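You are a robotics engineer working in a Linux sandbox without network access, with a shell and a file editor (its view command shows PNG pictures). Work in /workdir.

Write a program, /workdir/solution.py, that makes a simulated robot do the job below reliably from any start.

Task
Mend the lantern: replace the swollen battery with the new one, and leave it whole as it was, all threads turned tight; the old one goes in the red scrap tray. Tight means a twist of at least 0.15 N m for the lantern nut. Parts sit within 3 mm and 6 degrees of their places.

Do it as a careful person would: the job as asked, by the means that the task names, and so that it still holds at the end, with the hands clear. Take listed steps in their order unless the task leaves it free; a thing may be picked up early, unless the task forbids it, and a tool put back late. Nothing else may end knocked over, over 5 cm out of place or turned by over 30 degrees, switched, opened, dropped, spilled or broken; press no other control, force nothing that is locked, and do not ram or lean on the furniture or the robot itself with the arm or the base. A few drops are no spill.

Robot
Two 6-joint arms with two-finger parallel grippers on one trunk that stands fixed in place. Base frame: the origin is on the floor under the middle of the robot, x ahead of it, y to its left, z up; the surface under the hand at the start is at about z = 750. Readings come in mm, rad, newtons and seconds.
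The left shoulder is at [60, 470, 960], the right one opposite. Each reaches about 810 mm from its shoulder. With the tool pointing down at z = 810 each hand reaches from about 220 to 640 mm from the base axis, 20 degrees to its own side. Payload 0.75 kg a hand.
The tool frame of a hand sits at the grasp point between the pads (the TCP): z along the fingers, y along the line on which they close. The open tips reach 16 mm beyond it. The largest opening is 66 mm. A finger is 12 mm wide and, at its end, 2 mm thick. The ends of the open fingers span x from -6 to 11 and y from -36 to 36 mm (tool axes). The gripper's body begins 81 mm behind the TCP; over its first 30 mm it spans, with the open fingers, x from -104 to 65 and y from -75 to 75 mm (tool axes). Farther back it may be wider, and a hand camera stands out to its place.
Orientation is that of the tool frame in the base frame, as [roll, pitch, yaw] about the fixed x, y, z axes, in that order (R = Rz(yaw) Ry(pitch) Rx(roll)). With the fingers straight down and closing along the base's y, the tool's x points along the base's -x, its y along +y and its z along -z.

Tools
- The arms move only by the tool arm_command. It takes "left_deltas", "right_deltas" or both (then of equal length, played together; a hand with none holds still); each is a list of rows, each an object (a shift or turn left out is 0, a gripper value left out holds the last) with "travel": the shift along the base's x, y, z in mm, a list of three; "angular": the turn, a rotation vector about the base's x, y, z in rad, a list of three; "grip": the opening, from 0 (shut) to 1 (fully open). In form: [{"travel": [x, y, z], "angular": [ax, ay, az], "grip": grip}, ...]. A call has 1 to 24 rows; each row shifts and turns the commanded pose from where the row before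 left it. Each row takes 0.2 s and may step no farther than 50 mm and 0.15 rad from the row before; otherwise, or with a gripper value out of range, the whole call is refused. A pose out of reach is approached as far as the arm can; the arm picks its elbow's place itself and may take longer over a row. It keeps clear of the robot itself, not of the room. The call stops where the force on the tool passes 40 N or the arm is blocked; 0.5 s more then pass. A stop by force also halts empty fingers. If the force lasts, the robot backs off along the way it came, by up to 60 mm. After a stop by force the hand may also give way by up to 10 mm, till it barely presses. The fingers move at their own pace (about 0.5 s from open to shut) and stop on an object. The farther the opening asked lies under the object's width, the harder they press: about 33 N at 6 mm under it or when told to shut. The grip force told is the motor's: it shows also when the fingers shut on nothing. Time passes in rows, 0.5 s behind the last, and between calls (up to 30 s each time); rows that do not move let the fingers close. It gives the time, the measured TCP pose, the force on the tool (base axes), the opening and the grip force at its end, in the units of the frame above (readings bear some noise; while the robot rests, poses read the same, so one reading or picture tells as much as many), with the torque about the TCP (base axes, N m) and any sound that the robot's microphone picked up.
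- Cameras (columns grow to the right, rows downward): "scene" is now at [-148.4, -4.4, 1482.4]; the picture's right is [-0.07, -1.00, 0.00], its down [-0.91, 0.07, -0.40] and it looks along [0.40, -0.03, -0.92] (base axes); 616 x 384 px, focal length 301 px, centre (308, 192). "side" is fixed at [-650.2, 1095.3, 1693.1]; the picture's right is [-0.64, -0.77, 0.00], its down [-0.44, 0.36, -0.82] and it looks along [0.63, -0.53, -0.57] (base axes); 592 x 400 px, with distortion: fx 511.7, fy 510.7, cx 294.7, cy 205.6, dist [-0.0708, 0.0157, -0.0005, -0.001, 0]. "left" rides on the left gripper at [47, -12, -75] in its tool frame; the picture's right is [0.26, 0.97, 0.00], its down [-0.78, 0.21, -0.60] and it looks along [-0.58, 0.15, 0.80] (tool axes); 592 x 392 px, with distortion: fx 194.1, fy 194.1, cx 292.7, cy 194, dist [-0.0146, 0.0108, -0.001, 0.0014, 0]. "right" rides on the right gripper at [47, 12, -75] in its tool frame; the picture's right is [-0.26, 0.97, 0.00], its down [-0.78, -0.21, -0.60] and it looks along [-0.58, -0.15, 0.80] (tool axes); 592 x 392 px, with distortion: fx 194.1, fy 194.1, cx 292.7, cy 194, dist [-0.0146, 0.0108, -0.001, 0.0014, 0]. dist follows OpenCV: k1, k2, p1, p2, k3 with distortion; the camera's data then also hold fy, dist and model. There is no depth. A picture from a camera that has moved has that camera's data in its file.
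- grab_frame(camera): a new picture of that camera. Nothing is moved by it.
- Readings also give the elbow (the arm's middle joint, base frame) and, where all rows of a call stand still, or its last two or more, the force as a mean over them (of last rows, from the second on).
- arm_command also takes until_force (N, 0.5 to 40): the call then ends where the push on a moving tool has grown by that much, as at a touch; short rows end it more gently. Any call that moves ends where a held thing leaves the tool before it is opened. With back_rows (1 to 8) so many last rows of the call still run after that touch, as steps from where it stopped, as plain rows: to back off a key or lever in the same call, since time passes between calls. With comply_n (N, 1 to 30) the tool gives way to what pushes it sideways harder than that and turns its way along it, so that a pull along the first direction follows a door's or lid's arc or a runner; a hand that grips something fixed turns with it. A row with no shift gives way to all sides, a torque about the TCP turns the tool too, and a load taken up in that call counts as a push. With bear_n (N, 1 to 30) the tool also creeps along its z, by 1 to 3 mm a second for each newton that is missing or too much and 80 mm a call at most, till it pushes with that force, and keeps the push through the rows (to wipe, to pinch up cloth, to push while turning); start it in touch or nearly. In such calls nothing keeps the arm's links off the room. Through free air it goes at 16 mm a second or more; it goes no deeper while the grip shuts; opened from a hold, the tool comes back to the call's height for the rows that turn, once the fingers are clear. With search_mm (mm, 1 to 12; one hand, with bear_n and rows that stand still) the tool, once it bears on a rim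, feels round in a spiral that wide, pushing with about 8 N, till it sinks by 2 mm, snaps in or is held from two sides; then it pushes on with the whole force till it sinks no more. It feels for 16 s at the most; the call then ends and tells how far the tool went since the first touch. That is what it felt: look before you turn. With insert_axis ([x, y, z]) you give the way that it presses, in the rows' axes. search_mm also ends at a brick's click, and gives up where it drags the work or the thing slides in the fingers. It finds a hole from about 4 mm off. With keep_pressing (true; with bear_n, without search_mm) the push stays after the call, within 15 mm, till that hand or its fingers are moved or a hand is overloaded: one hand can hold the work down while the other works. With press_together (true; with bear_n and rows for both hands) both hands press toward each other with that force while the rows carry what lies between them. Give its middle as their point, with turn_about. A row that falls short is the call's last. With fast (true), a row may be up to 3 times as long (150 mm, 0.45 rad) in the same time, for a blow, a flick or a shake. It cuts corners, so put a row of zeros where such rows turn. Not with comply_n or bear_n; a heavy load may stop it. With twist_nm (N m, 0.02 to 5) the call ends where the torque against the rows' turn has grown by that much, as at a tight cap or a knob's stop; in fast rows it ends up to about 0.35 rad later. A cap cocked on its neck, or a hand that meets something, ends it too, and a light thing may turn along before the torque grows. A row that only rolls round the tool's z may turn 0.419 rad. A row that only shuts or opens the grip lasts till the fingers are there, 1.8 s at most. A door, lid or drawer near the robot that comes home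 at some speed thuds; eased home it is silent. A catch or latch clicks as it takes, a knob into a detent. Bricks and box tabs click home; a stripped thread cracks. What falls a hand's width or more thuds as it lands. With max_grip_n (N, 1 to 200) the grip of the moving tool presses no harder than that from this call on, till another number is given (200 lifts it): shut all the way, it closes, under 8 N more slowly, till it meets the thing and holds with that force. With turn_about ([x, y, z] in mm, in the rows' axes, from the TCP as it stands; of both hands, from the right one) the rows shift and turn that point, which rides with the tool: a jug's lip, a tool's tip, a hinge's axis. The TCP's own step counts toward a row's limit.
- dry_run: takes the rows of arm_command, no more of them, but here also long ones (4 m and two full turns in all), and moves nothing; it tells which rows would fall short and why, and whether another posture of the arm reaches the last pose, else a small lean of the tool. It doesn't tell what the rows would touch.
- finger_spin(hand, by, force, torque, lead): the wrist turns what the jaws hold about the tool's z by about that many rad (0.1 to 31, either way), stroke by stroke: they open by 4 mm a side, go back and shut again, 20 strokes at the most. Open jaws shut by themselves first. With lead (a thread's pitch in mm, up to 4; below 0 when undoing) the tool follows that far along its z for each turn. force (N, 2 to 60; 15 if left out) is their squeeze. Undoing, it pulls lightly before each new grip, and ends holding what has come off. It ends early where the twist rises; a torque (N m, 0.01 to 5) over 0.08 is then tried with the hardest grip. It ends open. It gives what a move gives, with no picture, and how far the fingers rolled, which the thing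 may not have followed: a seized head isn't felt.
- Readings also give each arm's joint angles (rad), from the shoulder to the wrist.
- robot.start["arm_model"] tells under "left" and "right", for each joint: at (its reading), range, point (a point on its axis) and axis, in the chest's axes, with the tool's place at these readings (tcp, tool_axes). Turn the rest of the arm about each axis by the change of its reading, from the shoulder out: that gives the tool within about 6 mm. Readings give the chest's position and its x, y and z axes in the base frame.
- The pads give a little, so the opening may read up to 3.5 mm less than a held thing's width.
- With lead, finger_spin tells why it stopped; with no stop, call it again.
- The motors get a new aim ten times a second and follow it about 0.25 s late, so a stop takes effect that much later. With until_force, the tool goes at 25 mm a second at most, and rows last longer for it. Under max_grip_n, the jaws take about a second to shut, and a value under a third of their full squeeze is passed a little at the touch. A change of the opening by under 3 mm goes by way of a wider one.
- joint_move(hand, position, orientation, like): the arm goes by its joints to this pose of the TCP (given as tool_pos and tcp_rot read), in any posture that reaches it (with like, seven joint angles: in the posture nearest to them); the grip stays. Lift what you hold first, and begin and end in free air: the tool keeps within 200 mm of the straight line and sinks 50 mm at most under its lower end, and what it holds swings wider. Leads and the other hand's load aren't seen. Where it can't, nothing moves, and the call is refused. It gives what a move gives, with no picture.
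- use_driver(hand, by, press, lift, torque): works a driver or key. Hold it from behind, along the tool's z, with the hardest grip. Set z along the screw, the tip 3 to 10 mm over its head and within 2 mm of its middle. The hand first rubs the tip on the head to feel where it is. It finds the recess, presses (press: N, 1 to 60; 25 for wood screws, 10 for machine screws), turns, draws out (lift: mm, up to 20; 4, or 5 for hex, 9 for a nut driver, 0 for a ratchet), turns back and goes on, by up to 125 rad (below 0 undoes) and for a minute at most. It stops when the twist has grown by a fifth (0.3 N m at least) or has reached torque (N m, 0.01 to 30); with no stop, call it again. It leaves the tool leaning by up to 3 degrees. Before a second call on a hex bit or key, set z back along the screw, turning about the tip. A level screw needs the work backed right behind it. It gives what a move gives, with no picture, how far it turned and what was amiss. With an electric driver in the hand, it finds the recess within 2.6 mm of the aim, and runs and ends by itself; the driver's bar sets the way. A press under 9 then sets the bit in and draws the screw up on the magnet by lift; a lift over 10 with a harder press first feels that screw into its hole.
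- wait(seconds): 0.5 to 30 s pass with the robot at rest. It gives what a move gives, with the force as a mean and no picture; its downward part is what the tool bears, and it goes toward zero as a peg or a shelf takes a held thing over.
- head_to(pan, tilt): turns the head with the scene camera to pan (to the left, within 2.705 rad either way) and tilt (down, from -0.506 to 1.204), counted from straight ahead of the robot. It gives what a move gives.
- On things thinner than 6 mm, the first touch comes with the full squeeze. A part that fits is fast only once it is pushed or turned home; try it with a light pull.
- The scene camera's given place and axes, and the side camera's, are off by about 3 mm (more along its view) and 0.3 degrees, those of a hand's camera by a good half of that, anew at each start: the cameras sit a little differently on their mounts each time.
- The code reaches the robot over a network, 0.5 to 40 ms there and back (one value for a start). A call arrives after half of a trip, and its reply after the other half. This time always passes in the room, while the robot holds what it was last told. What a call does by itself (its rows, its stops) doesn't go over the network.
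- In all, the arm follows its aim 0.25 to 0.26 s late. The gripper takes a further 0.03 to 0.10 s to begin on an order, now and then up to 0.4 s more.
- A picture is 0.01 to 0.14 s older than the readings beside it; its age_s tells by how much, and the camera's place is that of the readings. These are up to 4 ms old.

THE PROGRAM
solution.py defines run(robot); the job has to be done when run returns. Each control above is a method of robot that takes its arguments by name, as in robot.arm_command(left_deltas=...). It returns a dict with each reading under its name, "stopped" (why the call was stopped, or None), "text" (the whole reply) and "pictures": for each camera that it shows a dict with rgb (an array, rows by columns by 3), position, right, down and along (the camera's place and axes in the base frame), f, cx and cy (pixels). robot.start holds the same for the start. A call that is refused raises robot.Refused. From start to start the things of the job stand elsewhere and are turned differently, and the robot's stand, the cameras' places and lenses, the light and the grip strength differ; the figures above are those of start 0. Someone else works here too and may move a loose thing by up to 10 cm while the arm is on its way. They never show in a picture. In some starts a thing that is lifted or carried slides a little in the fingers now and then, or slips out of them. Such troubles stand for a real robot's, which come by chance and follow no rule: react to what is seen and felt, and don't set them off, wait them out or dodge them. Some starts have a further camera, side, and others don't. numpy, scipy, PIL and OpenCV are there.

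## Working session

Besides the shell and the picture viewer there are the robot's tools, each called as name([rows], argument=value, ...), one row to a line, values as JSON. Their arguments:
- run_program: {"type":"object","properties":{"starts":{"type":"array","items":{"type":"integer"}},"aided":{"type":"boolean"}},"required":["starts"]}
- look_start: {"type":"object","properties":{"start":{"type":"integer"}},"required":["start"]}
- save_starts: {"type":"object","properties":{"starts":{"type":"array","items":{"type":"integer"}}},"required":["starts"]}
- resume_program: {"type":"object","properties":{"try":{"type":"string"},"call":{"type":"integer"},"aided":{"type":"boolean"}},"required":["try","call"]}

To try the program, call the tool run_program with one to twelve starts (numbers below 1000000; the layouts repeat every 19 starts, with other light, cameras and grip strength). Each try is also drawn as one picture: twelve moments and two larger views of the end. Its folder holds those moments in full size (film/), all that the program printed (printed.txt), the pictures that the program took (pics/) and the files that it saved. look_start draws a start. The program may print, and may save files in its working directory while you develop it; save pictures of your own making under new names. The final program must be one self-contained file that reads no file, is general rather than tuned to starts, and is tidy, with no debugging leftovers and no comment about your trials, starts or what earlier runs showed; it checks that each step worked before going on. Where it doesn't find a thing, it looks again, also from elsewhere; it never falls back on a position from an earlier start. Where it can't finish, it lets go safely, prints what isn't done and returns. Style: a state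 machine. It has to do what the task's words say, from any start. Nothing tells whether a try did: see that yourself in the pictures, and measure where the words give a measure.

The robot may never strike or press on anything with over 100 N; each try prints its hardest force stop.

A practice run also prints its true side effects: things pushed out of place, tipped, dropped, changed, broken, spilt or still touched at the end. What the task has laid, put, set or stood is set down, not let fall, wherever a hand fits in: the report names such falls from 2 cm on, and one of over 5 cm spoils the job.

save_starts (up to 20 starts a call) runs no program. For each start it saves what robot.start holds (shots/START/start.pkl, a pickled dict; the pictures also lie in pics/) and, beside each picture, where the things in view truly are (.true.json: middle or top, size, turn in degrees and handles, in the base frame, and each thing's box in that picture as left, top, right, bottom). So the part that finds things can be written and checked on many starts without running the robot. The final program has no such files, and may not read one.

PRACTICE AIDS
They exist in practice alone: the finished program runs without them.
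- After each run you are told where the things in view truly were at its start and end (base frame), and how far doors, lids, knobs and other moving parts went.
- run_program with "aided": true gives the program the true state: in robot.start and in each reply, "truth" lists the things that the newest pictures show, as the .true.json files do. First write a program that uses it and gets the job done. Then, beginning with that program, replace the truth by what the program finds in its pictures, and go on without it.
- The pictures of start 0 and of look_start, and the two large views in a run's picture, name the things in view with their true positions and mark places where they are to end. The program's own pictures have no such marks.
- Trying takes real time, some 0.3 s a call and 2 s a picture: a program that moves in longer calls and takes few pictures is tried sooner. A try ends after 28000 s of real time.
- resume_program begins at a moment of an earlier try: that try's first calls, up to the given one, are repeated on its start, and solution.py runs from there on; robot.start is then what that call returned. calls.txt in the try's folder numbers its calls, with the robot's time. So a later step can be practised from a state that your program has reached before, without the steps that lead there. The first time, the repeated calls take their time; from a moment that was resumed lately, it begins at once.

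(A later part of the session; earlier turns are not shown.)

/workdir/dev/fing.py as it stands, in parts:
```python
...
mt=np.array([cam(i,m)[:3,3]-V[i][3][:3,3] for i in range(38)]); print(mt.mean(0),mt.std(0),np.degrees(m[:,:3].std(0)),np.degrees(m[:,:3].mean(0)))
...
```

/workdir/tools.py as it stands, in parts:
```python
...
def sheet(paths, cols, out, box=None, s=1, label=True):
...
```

```bash
cd /workdir; cat dev/kin.py; cat dev/ex.py; cat dev/fing.py; cat solution.py; cat tools.py
```

```text
from vis import *
J6=[0,1,3,4,5,6]
class Kin:
    def __init__(s,start,side):
        m=start['arm_model'][side]; c=np.array(start['chest position'])
        s.at=np.array(m['at'])[J6]; s.pt=np.array(m['point'])[J6]+c; s.ax=unit(np.array(m['axis'])[J6]); s.range=np.array(m['range'])[J6]
        U,_,V=np.linalg.svd(np.array(m['tool_axes']).T); s.T0=pose(U@V,np.array(m['tcp'])+c)
    def fk(s,q,jac=False):
        T=np.eye(4);A=[];P=[]
        for k in range(6):
            A.append(T[:3,:3]@s.ax[k]);P.append(xf(T,s.pt[k]))
            R=rot(s.ax[k]*(q[k]-s.at[k])); T=T@pose(R,s.pt[k]-R@s.pt[k])
        T=T@s.T0
        if not jac: return T
        A=np.array(A);P=np.array(P)
        return T,np.vstack([np.cross(A,T[:3,3]-P).T,A.T])
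    def ik(s,G,q):
        q=np.array(q,float)
        for i in range(30):
            T,J=s.fk(q,True); e=np.r_[G[:3,3]-T[:3,3],rotvec(G[:3,:3]@T[:3,:3].T)]
            d=np.linalg.solve(J,e); q+=d*min(1,0.3/np.abs(d).max())
            if np.abs(d).max()<1e-6: break
        return q
from kin import *
import pickle
np.set_printoptions(linewidth=200,suppress=True,precision=2)
DOWN=np.diag([-1.,1,-1])
BAND=np.array([.0022,.019,.0055,.002,.003,.002])
def down(p,yaw=0,tilt=(0,0)): return pose(rot([tilt[0],tilt[1],0])@rot([0,0,yaw])@DOWN,p)
class Arm:
    def __init__(s,robot,side,start,log):
        s.robot=robot;s.side=side;s.log=log; s.kin=Kin(start,side); s.C=np.eye(4); s.take(start); s.rebase()
    def take(s,r):
        s.r=r; s.read=tool_pose(r,s.side); s.q=np.array(r[s.side+'_joint angles'])[J6]
        s.gap=r[s.side+'_finger_gap']; s.force=np.array(r[s.side+'_force'])
    def rebase(s): s.cmd=s.read.copy(); s.e=np.zeros(6)
    @property
    def T(s): return s.C@s.read
    def say(s,tag):
        r=s.r;d=s.side; T=s.T
        print(tag,'t',r['time'],'p',T[:3,3],'rot',np.degrees(rotvec(T[:3,:3]@DOWN.T)),'F',r[d+'_force'],'M',r[d+'_wrist_torque'],'gap',s.gap,r[d+'_gripper_force'],r['stopped'] or '',r.get('sound',''))
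    def send(s,T,step=25,grip=None,n=None,**kw):
        d=T[:3,3]-s.cmd[:3,3]; a=rotvec(T[:3,:3]@s.cmd[:3,:3].T)
        n=n or min(24,int(max(np.linalg.norm(d)/step,np.linalg.norm(a)/0.14))+1)
        row=dict(travel=[float(v) for v in d/n],angular=[float(v) for v in a/n])
        if grip is not None: row['grip']=grip
        q0=s.kin.ik(s.read,s.q); c0=s.kin.ik(s.cmd,s.q)
        s.take(s.robot.arm_command(**{s.side+'_deltas':[row]*n},**kw)); s.cmd=T
        if s.r['stopped'] or 'bear_n' in kw or 'comply_n' in kw: s.rebase(); return
        dq=s.kin.ik(s.read,s.q)-q0; dc=s.kin.ik(T,s.q)-c0
        s.e=np.where(np.abs(dq)>np.maximum(BAND*.3,.002),np.sign(dq)*BAND,np.clip(s.e+dc-dq,-BAND,BAND))
    def toward(s,G,**kw):
        q0=s.kin.ik(s.read,s.q); dq=s.kin.ik(inv(s.C)@G,s.q)-q0
        lead=np.where(np.abs(dq)>np.maximum(BAND*.1,.0006),np.sign(dq)*BAND*.85-s.e,0)
        lead=np.where(lead*dq>0,lead,0)
        s.send(s.kin.fk(s.kin.ik(s.cmd,s.q)+dq+lead),**kw)
    def go(s,G,tol=0.7,ztol=1.2,atol=.008,tries=8,**kw):
        for k in range(tries):
            s.toward(G,**kw); d=G[:3,3]-s.T[:3,3]; a=np.linalg.norm(rotvec(G[:3,:3]@s.T[:3,:3].T))
            if s.r['stopped'] or(np.hypot(*d[:2])<tol and abs(d[2])<ztol and a<atol): break
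        print('  go',k+1,d,round(a,4),s.r['stopped'] or '')
    def grip(s,gap,**kw):
        s.take(s.robot.arm_command(**{s.side+'_deltas':[dict(grip=gap/66.)]},**kw))
    def pic(s,tag=''):
        g=s.robot.grab_frame(camera=s.side); s.log.append((tag,s.side,s.r,g,s.C.copy())); s.truth={t['name']:t for t in g.get('truth',[])}
        p=Pic(g['pictures'][s.side]); p.T=s.C@p.read; return p
    def tell(s,*names):
        for n in names:
            t=s.truth.get(n)
            if t: print('    ',n,t['centre'],t['yaw'],t['tilt'],t['size'])
    def look(s,bodies,tag=''):
        p=s.pic(tag); e=fit(p,bodies); s.C=p.T@inv(p.read); print('  look',len(e),(abs(e)<.5).mean().round(2),s.T[:3,3]-s.read[:3,3],np.degrees(rotvec(s.C[:3,:3]))); return p
def board(Tb):
    def f(pic): return [(Tb,box_outline([-210,-105,-6],[210,105,3],xf(inv(Tb),pic.T[:3,3]),8),(-0.7,0,0.7),6)]
    return f
def lantern(Tl,level):
    def f(pic):
        eye=xf(inv(Tl),pic.T[:3,3])
        E=box_outline([-50,-29,0],[50,29,74 if level else 50],eye,3)
        if level>1: E=E[~hit_cyl(E[:,:3],eye,31,74,142)]
        out=[(Tl,E,(0,1,-1),4)]
        if level>1:
            E=circle(29,136); E=E[~hit_cyl(E[:,:3],eye,15,142,158)]; E=E[~hit_box(eye+(E[:,:3]-eye)*6,eye,[-52,-31,0],[52,31,76])]
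            out.append((Tl,E,(0,1,-1),4))
        return out
    return f
def fit(pic,bodies,reaches=(20,16,12,8,5,3,2,2)):
    for reach in reaches:
        H=np.diag(1/np.array([.06,.06,.06,15,15,15.])**2); rows=[];res=[]
        for Tm,E,w,fl in sum([b(pic) for b in bodies],[]):
            if not len(E): continue
            X,uv,n,ok=image_edges(pic,Tm,E)
            d,f=find_edges(pic,uv,n,reach,w,fl); ok&=f
            G=np.stack([((pic.pix(X+0.01*np.eye(3)[k])-uv)*n).sum(1)/0.01 for k in range(3)],1)
            rows.append(np.hstack([np.cross(X,G),G])[ok]);res.append(d[ok])
        J=np.vstack(rows);r=np.concatenate(res);x=np.zeros(6)
        for it in range(10):
            e=r-J@x; c=max(reach*0.3*(0.85**it),0.4); wt=1/(1+(e/c)**2)**2/(c*c)
            x=np.linalg.solve(H+J.T@(J*wt[:,None]),J.T@(wt*r))
        pic.T=pic.T@inv(pose(rot(x[:3]),x[3:]))
    return e
def tpose(t,z=756): return flat(*t['centre'][:2],z,np.radians(t['yaw']))
def extra(r): return [l for l in r['text'].split('\n') if not l.startswith(('left_','right_','chest','head','time','left joints','right joints'))]
def roll(s,a,grip=None,per=.41,**kw):
    z=s.cmd[:3,2]; n=int(np.ceil(abs(a)/per)); row=dict(angular=[float(v) for v in z*a/n])
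    if grip is not None: row['grip']=grip
    s.take(s.robot.arm_command(**{s.side+'_deltas':[row]*n},**kw)); s.cmd[:3,:3]=rot(z*a)@s.cmd[:3,:3]
    if s.r['stopped'] or 'bear_n' in kw: s.rebase()
def yaw_of(T): R=T[:3,:3]@DOWN.T; return np.arctan2(R[1,0],R[0,0])
Arm.roll=roll
def spot(Tb,taken,maxr=500):
    g=np.array([[a,b,0] for a in range(-150,171,10) for b in range(-55,56,10)]); P=xf(Tb,g)[:,:2]
    d=np.min([np.linalg.norm(P-t[:2],axis=1)-t[2] for t in taken],0)
    d-=np.maximum(np.linalg.norm(P-[60,470],axis=1)-maxr,0)*2+np.maximum(300-P[:,0],0)
    return P[d.argmax()]
import sys; sys.path.insert(0,'/workdir/dev'); sys.path.insert(0,'/workdir')
from ex import *
from tools import sheet
from scipy.optimize import least_squares
from scipy.sparse import lil_matrix
V=[] # (pic, group, gap, M nominal cam in tool)
groups={}
def add(d,r,side,key):
    p=Pic(d); M=inv(tool_pose(r,side))@p.read; V.append((p,groups.setdefault((key,side),len(groups)),r[side+'_finger_gap'],M))
for s in range(19):
    d=pickle.load(open(f'shots/{s}/start.pkl','rb'))
    for side in('left','right'): add(d['pictures'][side],d,side,s)
start,log=pickle.load(open('runs/003_start0/log.pkl','rb'))
for l in log[:3]+log[38:]:
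    if l[2][l[1]+'_finger_gap']>20: add(l[3]['pictures'][l[1]],l[2],l[1],0)
print(np.round(V[0][3],4),np.round(V[1][3],4))
print('mount read spread',np.std([v[3][:3,3] for v in V[0:38:2]],0))
def lin(a,b,out,n,t0,t1):
    a=np.array(a,float);b=np.array(b,float);t=np.linspace(t0,t1,n)[:,None]
    return np.hstack([a+(b-a)*t,np.tile(unit(b-a),(n,1)),np.tile(out,(n,1))])
def fingers(g,gap):
    out=[]
    for s in(-1,1):
        h=gap/2
        A0=(g[0],s*(h+g[1]),g[2]);A1=(g[3],s*(h+g[4]),-14)
        B0=(g[5],s*(h+g[6]),g[7]);B1=(g[8],s*(h+g[9]),-24)
        C0=(g[10],s*(h+g[11]),g[12])
        out+=[lin(A0,A1,(1,0,0),14,.08,.9),lin(B0,B1,(0,-s,0),14,.08,1),lin(C0,B0,(0,-s,0.),6,.2,.8)]
    return np.vstack(out)
g=np.array([6,2,16,16,14, -6,0,16,-6,1.5, 6,0,16.]); g0=g.copy()
m=np.zeros((len(groups),6))
def cam(i,m): p,k,gap,M=V[i]; return M@pose(rot(m[k,:3]),m[k,3:])
for reach in (14,10,7,5,3,2,2):
    obs=[]
    for i,(p,k,gap,M) in enumerate(V):
        p.T=cam(i,m); X,uv,n,ok=image_edges(p,np.eye(4),fingers(g,gap)); d,f=find_edges(p,uv,n,reach,(-.33,-.33,-.33),12)
        obs.append((ok&f,uv+n*d[:,None],n))
    def res(x):
        g=x[:13];m=x[13:].reshape(-1,6);out=[]
        for i,(ok,q,n) in enumerate(obs):
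            p=V[i][0]; p.T=cam(i,m); out.append((((p.project(fingers(g,V[i][2])[:,:3])-q)*n).sum(1))[ok]/.3)
        out.append((g-g0)/np.array([5,3,.3,20,20,5,.3,.3,20,5,5,.3,.3])); out.append((m/np.array([.003]*3+[2.]*3)).ravel()*1.0)
        return np.concatenate(out)
    x=np.r_[g,m.ravel()]; N=len(res(x)); S=lil_matrix((N,len(x)));a=0
    for i,(ok,q,n) in enumerate(obs):
        k=V[i][1];S[a:a+ok.sum(),:13]=1;S[a:a+ok.sum(),13+6*k:19+6*k]=1;a+=ok.sum()
    for j in range(len(x)): S[a+j,j]=1
    from scipy.optimize._numdiff import approx_derivative,group_columns
    gr=group_columns(S.tocsc())
    for it in range(6):
        r=res(x);J=approx_derivative(res,x,sparsity=(S.tocsc(),gr),abs_step=1e-5).toarray(); w=1/(1+(r/max(reach*.8,1.5))**2); w[a:]=1
        x=x-np.linalg.solve(J.T@(J*w[:,None]),J.T@(w*r))
    g=x[:13];m=x[13:].reshape(-1,6); print(reach,g,np.median(abs(r[:a]))*.3,a)
mt=np.array([cam(i,m)[:3,3]-V[i][3][:3,3] for i in range(38)]); print(mt.mean(0),mt.std(0),np.degrees(m[:,:3].std(0)),np.degrees(m[:,:3].mean(0)))
print(mt[:4])
ims=[]
for i in (0,1,8,9,44,48):
    p=V[i][0];p.T=cam(i,m); im=cv2.resize((255*(p.rgb/255.)**0.55).astype(np.uint8),None,fx=3,fy=3,interpolation=cv2.INTER_CUBIC)
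    for q in p.project(fingers(g,V[i][2])[:,:3]): cv2.circle(im,tuple(np.round(q*3+1).astype(int)),2,(255,0,0),-1)
    ims.append(im[330:800,400:1350])
sheet(ims,2,'/workdir/v/a.png',s=.8)
import sys; sys.path.insert(0,'/workdir/dev')
from ex import *
def run(robot):
    log=[]
    try: work(robot,log)
    finally: pickle.dump((robot.start,log),open('log.pkl','wb'))
def work(robot,log):
    T={t['name']:t for t in robot.start['truth']}
    L=Arm(robot,'left',robot.start,log); R=Arm(robot,'right',robot.start,log)
    Tb=tpose(T['blue repair board']); Tl=tpose(T['lantern nut']); x,y=Tl[:2,3]
    names=('lantern base','lantern nut','lantern globe','lantern deck','swollen battery')
    def relook(level):
        nonlocal Tl,x,y
        p=L.pic('look'); t=L.truth['lantern base']; Tl=tpose(t); Tl[:2,3]+=Tl[:2,1]*1.0; x,y=Tl[:2,3]
        e=fit(p,[board(Tb),lantern(Tl,level)]); L.C=p.T@inv(p.read)
    R.toward(down([330,-300,1050]))
    L.go(down([x,y,990])); relook(2)
    L.go(down([x,y,945]),grip=42/66); relook(2)
    L.go(down([x,y,918])); L.roll(1.57); relook(2)
    z=918
    for k in range(18):
        L.go(down([x,y,z],-1.57),tol=.6,ztol=1.5)
        L.grip(0); L.say('shut')
        if k==0:
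            for i in range(4): L.roll(-.1,bear_n=10); L.say('break'); print(extra(L.r))
            L.roll(-2.74)
        else: L.roll(-3.14)
        L.say('rolled'); L.pic('rolled'); L.tell(*names[:3])
        nz=L.truth['lantern nut']['centre'][2]
        if nz>=911:
            G=L.T.copy(); G[2,3]+=5; L.toward(G); L.say('pull'); L.pic('pull'); L.tell(*names[:3])
            if L.truth['lantern nut']['centre'][2]-L.truth['lantern globe']['centre'][2]>51: break
            G[2,3]-=5; L.go(G,tol=2,atol=.03)
        L.grip(38); L.roll(3.14); z=nz+12
        if k%3==0: relook(2)
    L.go(down([x,y,960],1.57),tol=2,ztol=4,atol=.03); L.pic('nut up'); L.roll(1.57)
    taken=[(x,y,60),(*T['new battery']['centre'][:2],25)]
    def put(p,z,yaw,gap):
        L.go(down([*p,L.T[2,3]],yaw),tol=3,ztol=5,atol=.03); L.go(down([*p,z+10],yaw),tol=2,ztol=2); L.pic('over'); L.tell(*names)
        L.go(down([*p,z],yaw),tol=2,ztol=1.5); L.say('down'); L.grip(gap); L.pic('put'); L.tell(*names); L.toward(down([*p,z+40],yaw)); L.toward(down([*p,990],yaw)); L.pic('left'); 
    p=spot(Tb,taken); taken.append((*p,20)); put(p,776,0,45)
    L.go(down([x,y,960]),grip=1); relook(2)
    L.go(down([x,y,925])); relook(2); L.go(down([x,y,895])); L.pic('at globe'); L.grip(0); L.say('globe'); 
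    for z in (915,935,955,985): L.go(down([x,y,z]),tol=1.5,ztol=4); L.say('up'); L.pic('globe up'); L.tell(*names)
    p=spot(Tb,taken); taken.append((*p,35)); put(p,895-74,0,66)
    yaw=np.arctan2(Tl[1,0],Tl[0,0])+np.pi/2
    for d in ((-70,0),(0,60),(0,0)):
        L.go(down([x+d[0],y+d[1],935],yaw),tol=2,ztol=3); relook(1)
    L.go(down([x,y,910],yaw),grip=45/66); relook(1); L.go(down([x,y,878],yaw)); L.pic('at deck'); L.grip(0); L.say('deck')
    for z in (900,925,950,990): L.go(down([x,y,z],yaw),tol=1.5,ztol=4); L.say('up'); L.pic('deck up'); L.tell(*names)
    p=spot(Tb,taken); taken.append((*p,55)); put(p,878-50,0,45)
    L.grip(66)
    for d in ((0,0,0),(-60,0,0),(30,40,0),(0,0,1.57),(0,0,-1.57),(0,50,-1.57)):
        L.go(down([x+d[0],y+d[1],935],yaw+d[2]),tol=3,ztol=3,atol=.03); relook(0); L.tell('swollen battery')
    print(L.truth)
import numpy as np, cv2, json, pickle, glob, os
from PIL import Image
def crop(path, box, s, out):
    im=Image.open(path).convert('RGB').crop(box); im=im.resize((im.width*s,im.height*s),Image.LANCZOS); im.save(out)
def sheet(paths, cols, out, box=None, s=1, label=True):
    ims=[]
    for p in paths:
        im=Image.open(p).convert('RGB') if isinstance(p,str) else Image.fromarray(p)
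        if box: im=im.crop(box)
        if s!=1: im=im.resize((int(im.width*s),int(im.height*s)),Image.LANCZOS)
        a=np.array(im)
        if label and isinstance(p,str): cv2.putText(a,'/'.join(p.split('/')[-3:]).replace('/pics',''),(3,12),0,0.42,(255,255,0),1)
        ims.append(a)
    w=max(i.shape[1] for i in ims);h=max(i.shape[0] for i in ims)
    rows=(len(ims)+cols-1)//cols
    S=np.zeros((rows*h,cols*w,3),np.uint8)
    for k,i in enumerate(ims): S[k//cols*h:k//cols*h+i.shape[0],k%cols*w:k%cols*w+i.shape[1]]=i
    Image.fromarray(S).save(out)
```

View /workdir/start0/pics/000_scene.png

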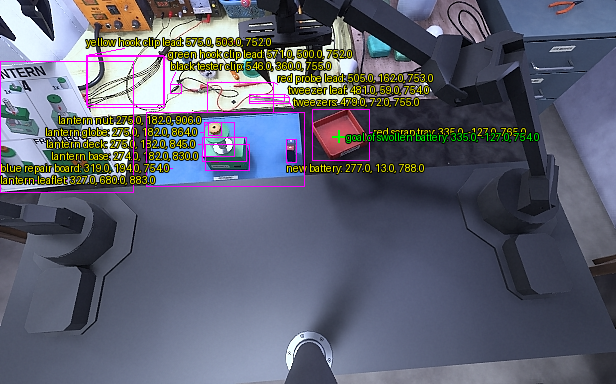

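```bash
cd /workdir; ls runs/006_start0/pics | head -80; python -c "
from tools import *
import pickle
start,log=pickle.load(open('runs/006_start0/log.pkl','rb'))
sheet([log[i][3]['pictures']['left']['rgb'] for i in (0,2,27,31,33,36,41,44,48,53,54,56)],3,'v/a.png')
for t in start['truth']: print(t)
"
```

```text
000_left.json
000_left.png
000_right.json
000_right.png
000_scene.json
000_scene.png
000_side.json
000_side.png
012_left.json
012_left.png
015_left.json
015_left.png
018_left.json
018_left.png
030_left.json
030_left.png
033_left.json
033_left.png
039_left.json
039_left.png
046_left.json
046_left.png
057_left.json
057_left.png
060_left.json
060_left.png
068_left.json
068_left.png
076_left.json
076_left.png
088_left.json
088_left.png
092_left.json
092_left.png
100_left.json
100_left.png
109_left.json
109_left.png
116_left.json
116_left.png
118_left.json
118_left.png
123_left.json
123_left.png
129_left.json
129_left.png
131_left.json
131_left.png
144_left.json
144_left.png
146_left.json
146_left.png
158_left.json
158_left.png
160_left.json
160_left.png
165_left.json
165_left.png
177_left.json
177_left.png
179_left.json
179_left.png
181_left.json
181_left.png
188_left.json
188_left.png
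196_left.json
196_left.png
199_left.json
199_left.png
205_left.json
205_left.png
210_left.json
210_left.png
218_left.json
218_left.png
223_left.json
223_left.png
225_left.json
225_left.png
{'name': 'lantern base', 'centre': [274.0, 182.0, 830.0], 'size': [100.0, 60.0, 149.0], 'yaw': -94.0, 'tilt': 0, 'foot_top_z': [756.0, 905.0]}
{'name': 'new battery', 'centre': [277.0, 13.0, 788.0], 'size': [22.0, 34.0, 64.0], 'yaw': -97.0, 'tilt': 0, 'foot_top_z': [756.0, 820.0]}
{'name': 'lantern deck', 'centre': [275.0, 182.0, 845.0], 'size': [100.0, 58.0, 78.0], 'yaw': -94.0, 'tilt': 0, 'foot_top_z': [806.0, 884.0]}
{'name': 'lantern globe', 'centre': [275.0, 182.0, 864.0], 'size': [58.0, 58.0, 68.0], 'yaw': -94.0, 'tilt': 0, 'foot_top_z': [830.0, 898.0]}
{'name': 'lantern nut', 'centre': [275.0, 182.0, 906.0], 'size': [28.0, 28.0, 16.0], 'yaw': -94.0, 'tilt': 0, 'foot_top_z': [898.0, 914.0]}
{'name': 'red scrap tray inside', 'top': [335.0, -127.0, 754.0], 'size': [110.0, 110.0], 'yaw': -68.0}
{'name': 'red scrap tray', 'centre': [335.0, -127.0, 765.0], 'size': [120.0, 120.0, 30.0], 'yaw': -68.0, 'tilt': 0, 'foot_top_z': [750.0, 780.0]}
{'name': 'blue repair board', 'centre': [319.0, 194.0, 754.0], 'size': [420.0, 210.0, 9.0], 'yaw': -90.0, 'tilt': 0, 'foot_top_z': [750.0, 759.0]}
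{'name': 'lantern leaflet', 'centre': [327.0, 680.0, 883.0], 'size': [420.0, 193.0, 265.0], 'yaw': -88.0, 'tilt': 0, 'foot_top_z': [750.0, 1015.0]}
{'name': 'tweezers', 'centre': [479.0, 72.0, 755.0], 'size': [125.0, 6.0, 10.0], 'yaw': 76.0, 'tilt': 0, 'foot_top_z': [750.0, 760.0]}
{'name': 'tweezer leaf', 'centre': [481.0, 59.0, 754.0], 'moves': 'turns', 'axis': [0.0, 0.0, 1.0], 'pivot': [467.0, 11.0, 754.0], 'now': -0.0, 'shut_open': [0.0, 4.0]}
{'name': 'driver chip', 'centre': [483.0, 180.0, 751.0], 'size': [11.0, 11.0, 3.0], 'yaw': -50.0, 'tilt': 0, 'foot_top_z': [750.0, 753.0]}
{'name': 'red probe lead', 'centre': [505.0, 162.0, 753.0], 'corners': [[542.0, 66.0, 752.0], [545.0, 262.0, 754.0], [455.0, 214.0, 752.0], [517.0, 64.0, 752.0]], 'top_z': 759.0}
{'name': 'black tester clip', 'centre': [546.0, 360.0, 755.0], 'size': [43.0, 13.0, 9.0], 'yaw': -56.0, 'tilt': 0, 'foot_top_z': [750.0, 759.0]}
{'name': 'green hook clip lead', 'centre': [571.0, 500.0, 752.0], 'corners': [[686.0, 413.0, 755.0], [493.0, 627.0, 755.0], [493.0, 627.0, 755.0], [686.0, 413.0, 755.0]], 'top_z': 755.0}
{'name': 'yellow hook clip lead', 'centre': [575.0, 503.0, 752.0], 'corners': [[687.0, 416.0, 755.0], [504.0, 629.0, 755.0], [504.0, 629.0, 755.0], [687.0, 416.0, 755.0]], 'top_z': 755.0}
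```

View /workdir/v/a.png

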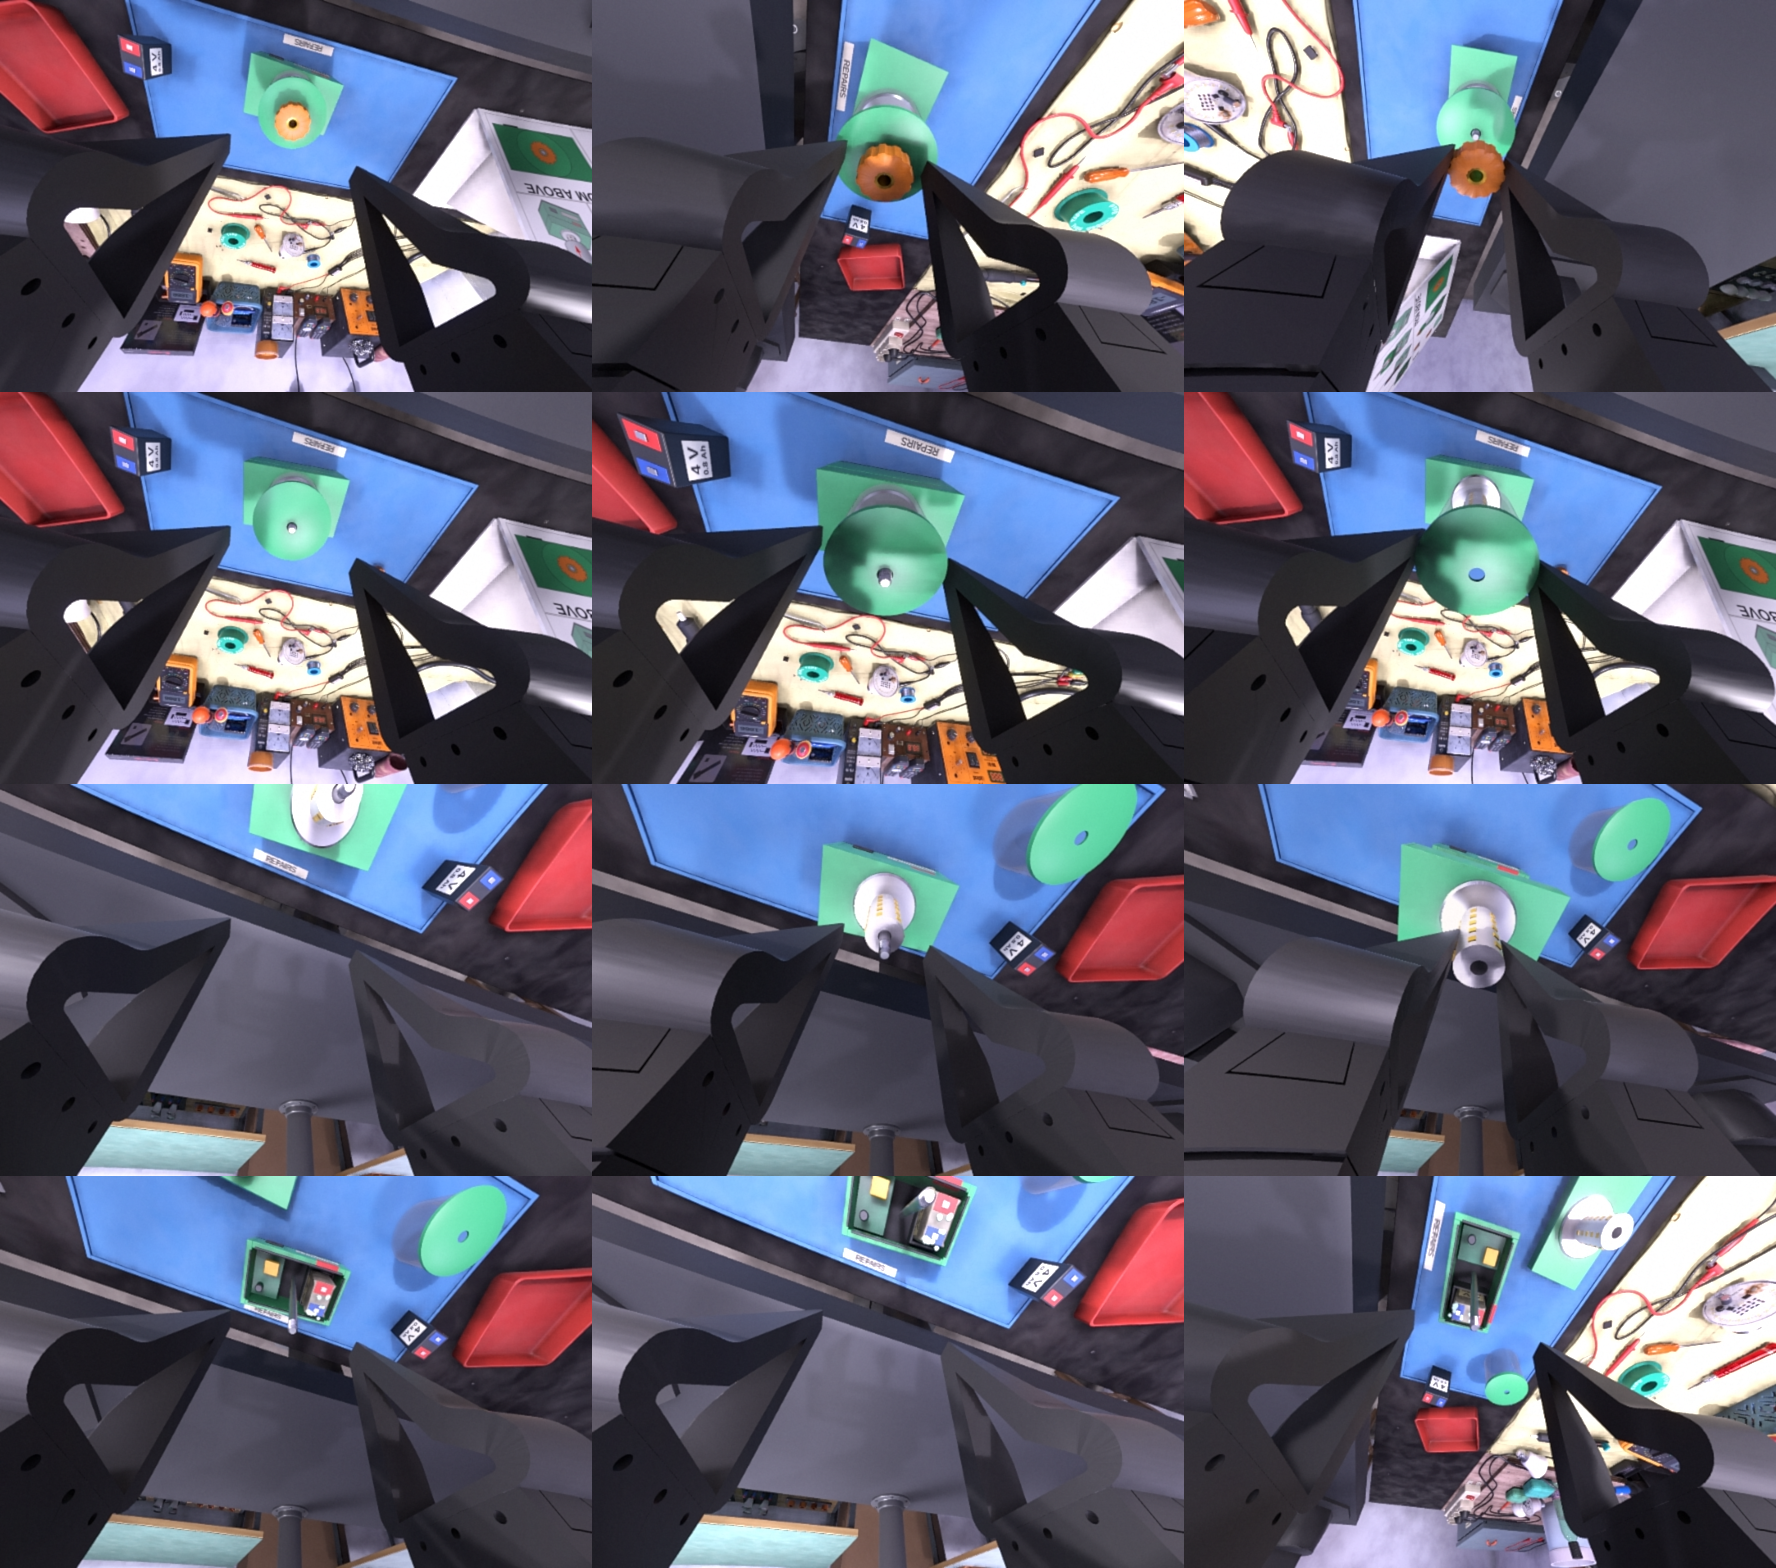

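```bash
cd /workdir; sed -i 's/for i in (0,1,8,9,44,48)/for i in (0,1,8,9,42,46)/' dev/fing.py; time python dev/fing.py | tail -15
```

```text
 [  0.    -0.6    0.8  -76.  ]
 [  0.     0.     0.     1.  ]]
mount read spread [1.16 0.81 0.17]
14 [  8.92   3.07  16.18  14.14  22.91  -2.34   0.29  14.6  -13.08   3.68  10.42   0.08  18.91] 0.3354477519690148 2864
10 [  7.64   4.22  16.63  12.81  21.11  -1.03  -0.11  15.92 -15.54   4.04  12.81   0.02  16.5 ] 0.21164884218776278 2818
7 [  8.49   3.33  15.71  14.53  16.36  -0.89  -0.03  15.94 -15.37   4.   -14.45   0.01  15.66] 0.16133632788745791 2709
5 [  8.68   3.37  16.    14.7   16.65  -2.2    0.34  13.44 -15.59   4.02   1.84   1.78  16.98] 0.14375785976051858 2553
3 [  8.6    3.05  16.01  14.67  16.11  -1.89   0.34  14.67 -15.48   4.02   0.29  -0.46  16.23] 0.10742941658574363 2584
2 [  8.45   2.81  16.01  14.5   15.93  -1.05   0.01  15.48 -15.25   3.95   0.44  -0.33  15.88] 0.09387307115162628 2635
2 [  8.45   2.75  16.    14.54  15.78  -1.15   0.07  15.41 -15.24   3.94   1.09  -0.11  15.99] 0.09132666211116064 2598
[ 0.01 -0.09  0.7 ] [1.89 1.15 3.15] [0.08 0.09 0.1 ] [ 0.01  0.   -0.01]
[[-0.34 -0.23 -0.8 ]
 [ 1.07 -1.58 -0.21]
 [-0.2  -0.48 -0.14]
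 [-1.58 -1.39  3.53]]
real	0m18.911s
user	0m22.759s
sys	0m0.490s
```

View /workdir/v/a.png

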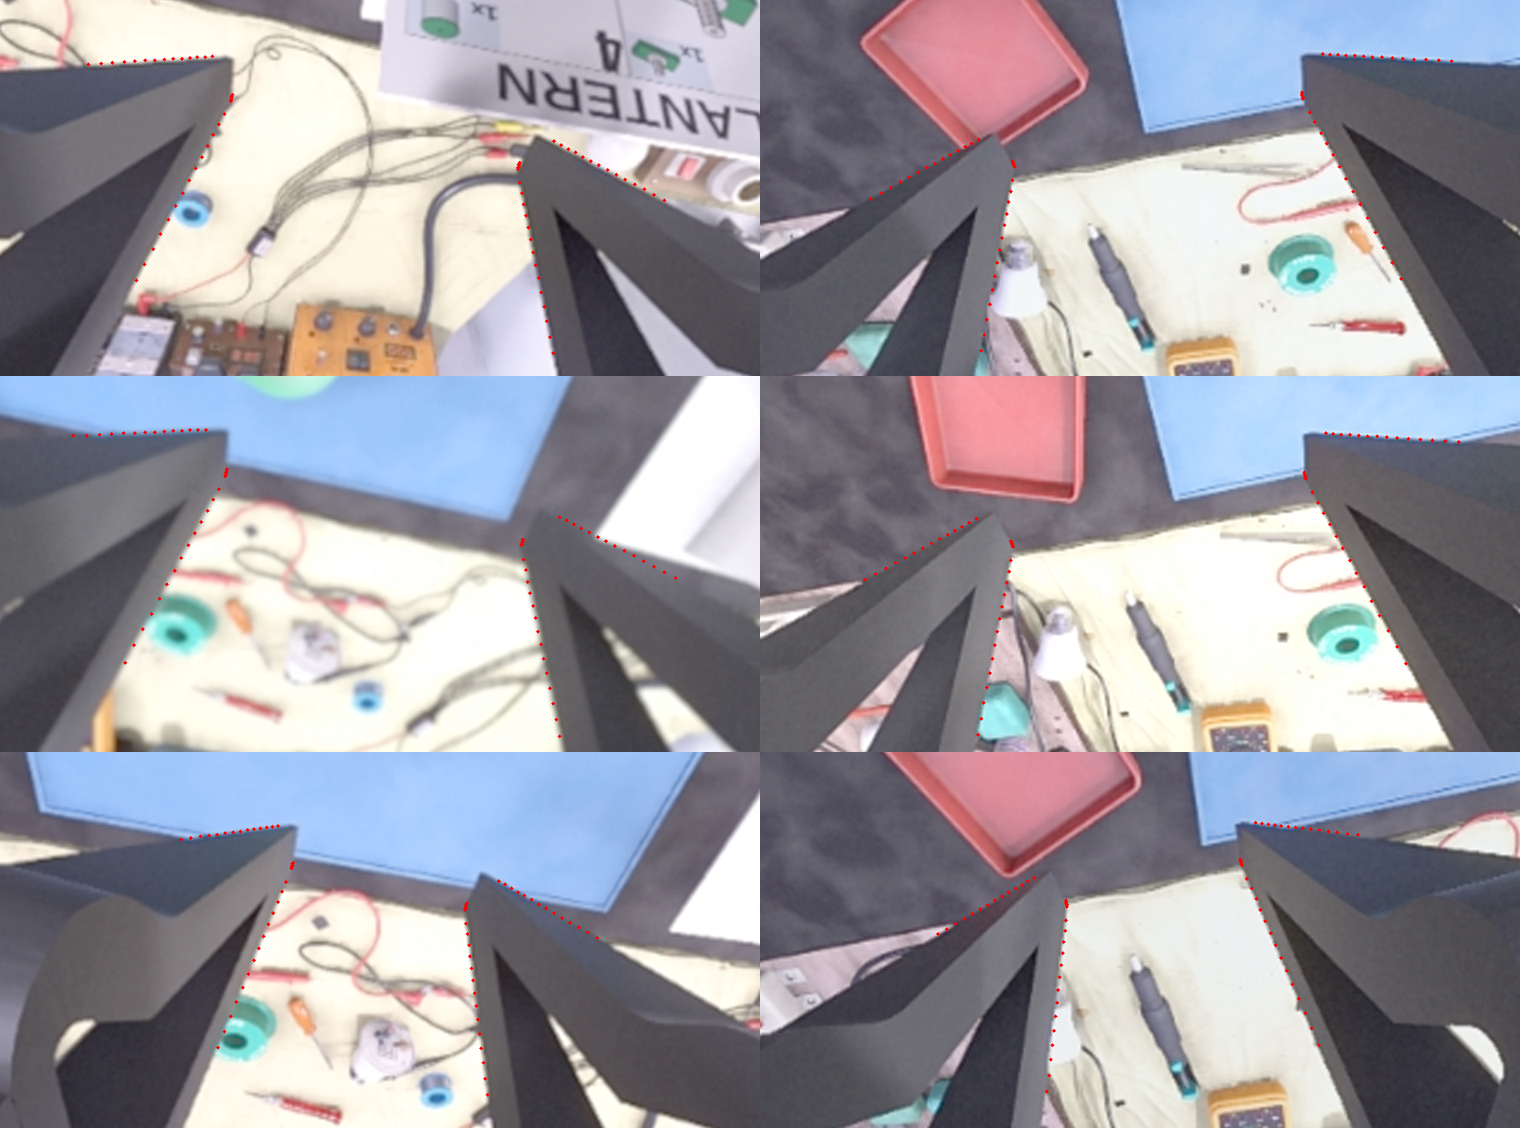

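```bash
cd /workdir; python - <<'E'
import re
s=open('dev/fing.py').read()
s=s.replace("g=np.array([6,2,16,16,14, -6,0,16,-6,1.5, 6,0,16.])","g=np.array([10,1,16,14.5,15.8, -1.2,0,16,-15.2,3.9, 10.5,0,16.])")
s=s.replace("np.array([5,3,.3,20,20,5,.3,.3,20,5,5,.3,.3])","np.array([1,1,.1,20,20,1,.1,.1,20,5,.02,.1,.1])")
s=s.replace("for reach in (14,10,7,5,3,2,2)","for reach in (10,7,5,4,3,2,2)")
s=s.replace("print(mt[:4])","print(np.round(np.c_[mt[0::2],mt[1::2]],1))")
open('dev/fing.py','w').write(s)
E
time python dev/fing.py | tail -28
```

```text
mount read spread [1.16 0.81 0.17]
10 [  8.79   1.79  16.03  13.93  17.96  -1.    -0.04  15.89 -15.52   3.98  10.5    0.04  16.15] 0.1753300460533853 2785
7 [  8.34   2.97  16.01  14.49  15.84  -1.06  -0.05  15.95 -15.57   3.98  10.5    0.08  16.01] 0.13413546696796108 2741
5 [  8.5    2.68  16.    14.57  15.84  -0.97  -0.07  15.95 -15.53   3.98  10.5    0.06  16.01] 0.11297886202607715 2698
4 [  8.52   2.55  16.    14.56  15.79  -1.    -0.06  15.96 -15.49   3.97  10.5    0.06  16.  ] 0.1062413455022117 2672
3 [  8.53   2.49  16.    14.53  15.85  -1.02  -0.05  15.97 -15.44   3.95  10.5    0.06  15.99] 0.10035842883727711 2648
2 [  8.52   2.55  16.01  14.53  15.87  -1.04  -0.03  15.98 -15.44   3.95  10.5    0.07  15.98] 0.09298811355021509 2580
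2 [  8.52   2.58  16.    14.51  15.93  -1.04  -0.03  15.99 -15.43   3.95  10.5    0.06  15.97] 0.09106914327544863 2580
[ 0.17 -0.2   0.4 ] [1.51 1.2  1.64] [0.08 0.08 0.11] [-0.   -0.01 -0.02]
[[-0.5 -0.2 -0.6  1.  -1.5  0.3]
 [-0.3 -0.4  0.2 -1.7 -1.4  3.9]
 [-0.3  2.8 -1.  -1.6 -1.5  3.2]
 [ 3.9  1.3  0.5  0.8  0.9  1.2]
 [-0.2  1.8  2.6  0.5 -1.8  1.7]
 [ 1.4 -1.8  0.7 -1.4 -0.7  0.4]
 [ 1.2 -0.1 -0.4 -1.4 -1.   1.5]
 [-0.2  1.1  0.8  0.5  0.3 -2.3]
 [-2.3  0.5 -0.4 -1.   1.8  1.4]
 [ 0.3 -1.6 -1.6 -0.2 -1.8  2.4]
 [-0.7  1.1  1.8 -0.  -0.  -1.4]
 [-2.  -1.4  2.2  1.9  0.1 -0.9]
 [ 2.7  0.  -2.3 -0.4 -1.6  1.2]
 [-2.   0.5  3.6  2.4  0.3 -1.9]
 [ 0.5 -0.8  1.5  0.4 -1.7  1.3]
 [ 3.7 -1.3 -0.3  0.7  1.2 -0.3]
 [ 2.2 -1.4 -2.8 -2.   0.  -0.8]
 [-1.1  0.   1.3 -0.1 -1.1 -0.7]
 [ 1.   0.6 -0.6  1.   1.1 -0.4]]
real	0m17.816s
user	0m22.153s
sys	0m0.258s
```

View /workdir/v/a.png

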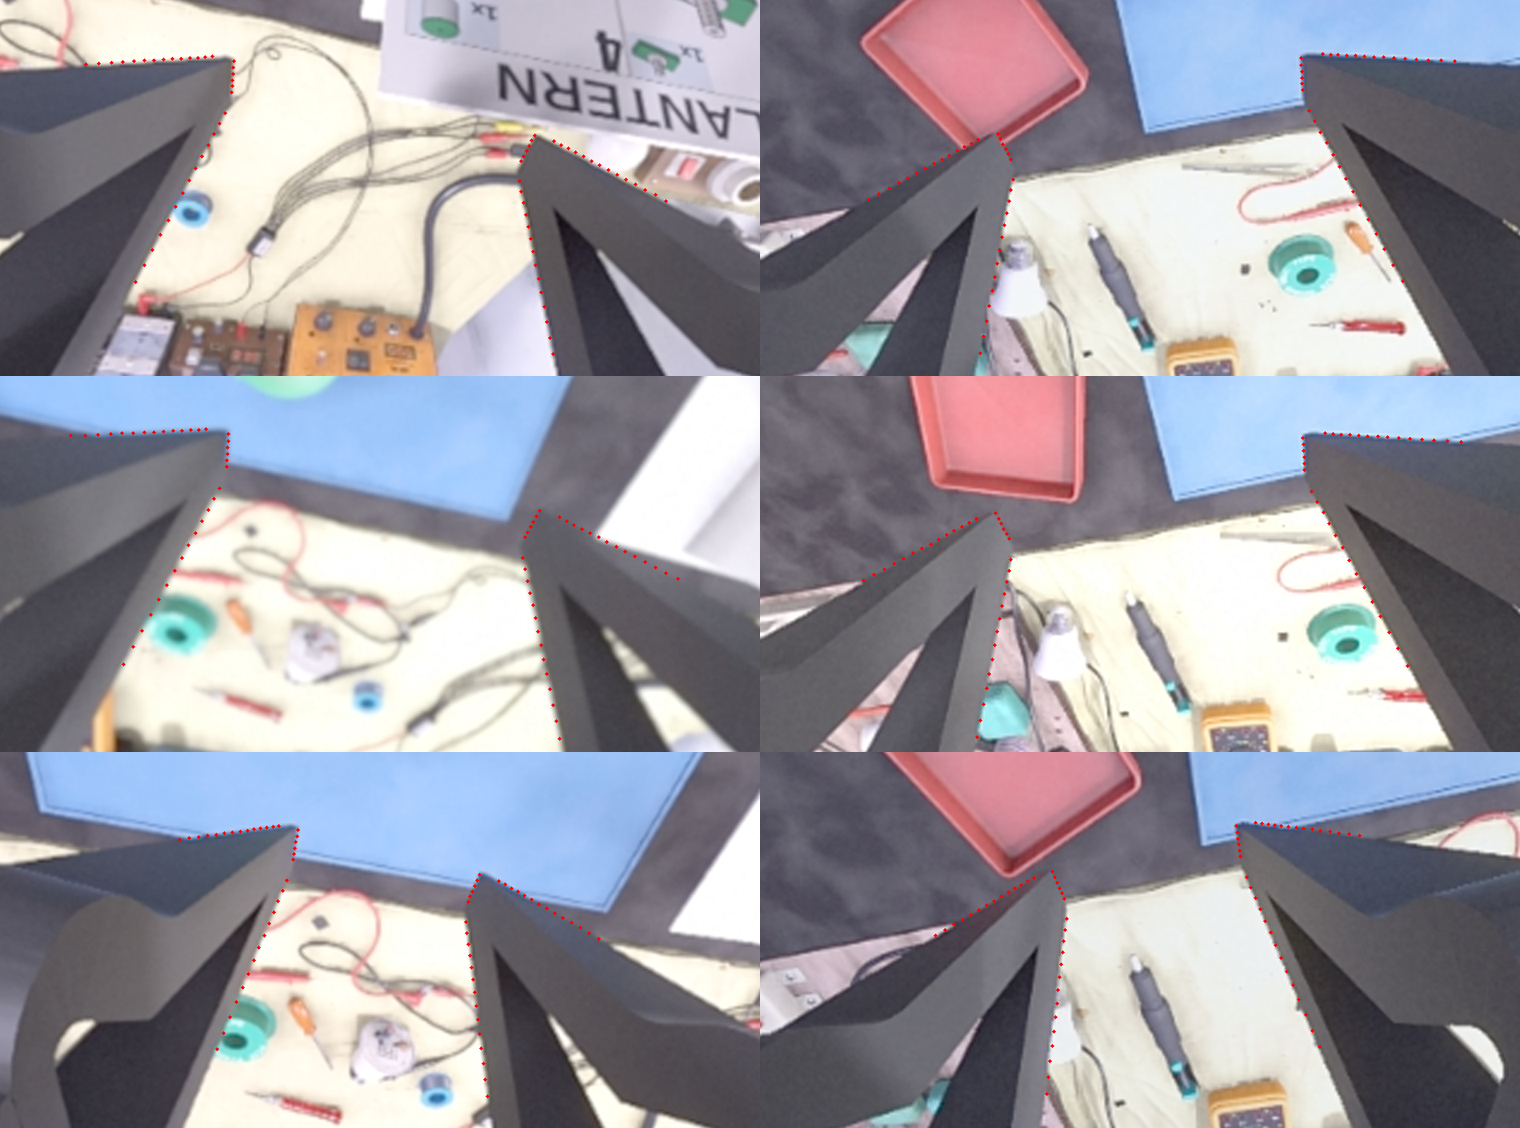

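```bash
cd /workdir; python -c "
from tools import *
import pickle
start,log=pickle.load(open('runs/006_start0/log.pkl','rb'))
def c(i,cx,cy,r=70):
    im=log[i][3]['pictures']['left']['rgb']; im=np.pad(im,((r,r),(r,r),(0,0)))[cy:cy+2*r,cx:cx+2*r]
    return cv2.resize((255*(im/255.)**.8).astype(np.uint8),(560,560),interpolation=cv2.INTER_CUBIC)
sheet([c(2,295,150),c(27,293,160,50),c(33,293,160,80),c(37,293,150,80),c(44,293,120,75),c(48,293,130,85),c(53,297,110,60),c(54,315,50,65),c(33,90,60,60)],3,'v/a.png')
for i,l in enumerate(log): print(i,l[0],np.round(l[2]['left_tool_pos']),end='; ')
"
python - <<'E'
import pickle,numpy as np
for s in range(19):
    d=pickle.load(open(f'/workdir/shots/{s}/start.pkl','rb'))
    import json,glob
    T={}
    for f in glob.glob(f'/workdir/shots/{s}/pics/*.true.json'):
        j=json.load(open(f)); j=j if isinstance(j,list) else j.get('things',j)
        for t in j: T[t['name']]=t
    g=lambda n:(*T[n]['centre'][:2],T[n]['yaw']) if n in T else None
    r=lambda n,sy: int(np.hypot(T[n]['centre'][0]-60,T[n]['centre'][1]-sy)) if n in T else -1
    print(s,'B',g('blue repair board'),T['blue repair board']['foot_top_z'][0],'L',g('lantern nut'),r('lantern nut',470),r('lantern nut',-470),'N',g('new battery'),r('new battery',470),r('new battery',-470),'T',g('red scrap tray'),r('red scrap tray',-470),'F',g('lantern leaflet'))
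E
```

```text
0 look [274. 181. 990.]; 1 look [272. 181. 945.]; 2 look [273. 184. 917.]; 3 rolled [273. 182. 919.]; 4 look [273. 184. 916.]; 5 rolled [273. 182. 920.]; 6 rolled [272. 182. 920.]; 7 rolled [273. 183. 920.]; 8 look [273. 183. 921.]; 9 rolled [273. 184. 921.]; 10 rolled [273. 183. 922.]; 11 rolled [273. 181. 922.]; 12 look [271. 186. 920.]; 13 rolled [273. 182. 923.]; 14 rolled [274. 182. 924.]; 15 rolled [275. 182. 923.]; 16 pull [273. 184. 923.]; 17 look [275. 181. 923.]; 18 rolled [274. 181. 922.]; 19 pull [272. 182. 923.]; 20 rolled [274. 181. 922.]; 21 pull [272. 182. 922.]; 22 rolled [272. 178. 928.]; 23 pull [272. 178. 928.]; 24 look [273. 178. 930.]; 25 rolled [276. 176. 924.]; 26 pull [275. 177. 928.]; 27 nut up [274. 176. 962.]; 28 over [362. 343. 780.]; 29 put [366. 342. 773.]; 30 left [367. 347. 982.]; 31 look [274. 177. 961.]; 32 look [275. 176. 926.]; 33 at globe [276. 176. 897.]; 34 globe up [275. 176. 917.]; 35 globe up [275. 176. 937.]; 36 globe up [277. 177. 958.]; 37 globe up [278. 179. 987.]; 38 over [365.  75. 835.]; 39 put [364.  77. 821.]; 40 left [368.  79. 992.]; 41 look [206. 174. 937.]; 42 look [271. 240. 932.]; 43 look [276. 174. 937.]; 44 look [273. 175. 910.]; 45 at deck [272. 176. 878.]; 46 deck up [273. 177. 898.]; 47 deck up [274. 176. 926.]; 48 deck up [274. 177. 949.]; 49 deck up [276. 179. 990.]; 50 over [364. 257. 832.]; 51 put [361. 262. 807.]; 52 left [369. 260. 985.]; 53 look [275. 178. 934.]; 54 look [212. 175. 937.]; 55 look [298. 221. 929.]; 56 look [275. 178. 936.]; 57 look [266. 171. 936.]; 58 look [ 389.  588. 1028.]; 0 B (319.0, 194.0, -90.0) 750.0 L (275.0, 182.0, -94.0) 359 686 N (277.0, 13.0, -97.0) 505 529 T (335.0, -127.0, -68.0) 439 F (327.0, 680.0, -88.0)
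1 B (326.0, 54.0, -87.0) 750.0 L (310.0, 66.0, -45.0) 475 591 N (395.0, 107.0, 89.0) 493 667 T None -1 F (319.0, 501.0, -92.0)
2 B (328.0, 162.0, -87.0) 750.0 L (353.0, 117.0, -62.0) 458 656 N (365.0, 225.0, -45.0) 391 758 T (377.0, -139.0, -97.0) 458 F None
3 B (452.0, 48.0, -90.0) 750.0 L (496.0, 166.0, -85.0) 531 771 N (511.0, 54.0, -35.0) 613 691 T (464.0, -284.0, -66.0) 444 F None
4 B (360.0, 34.0, -88.0) 750.0 L (331.0, 60.0, -65.0) 491 595 N (335.0, -122.0, 84.0) 652 443 T (370.0, -286.0, -109.0) 360 F NoneTraceback (most recent call last):
  File "<stdin>", line 11, in <module>
KeyError: 'blue repair board'
```

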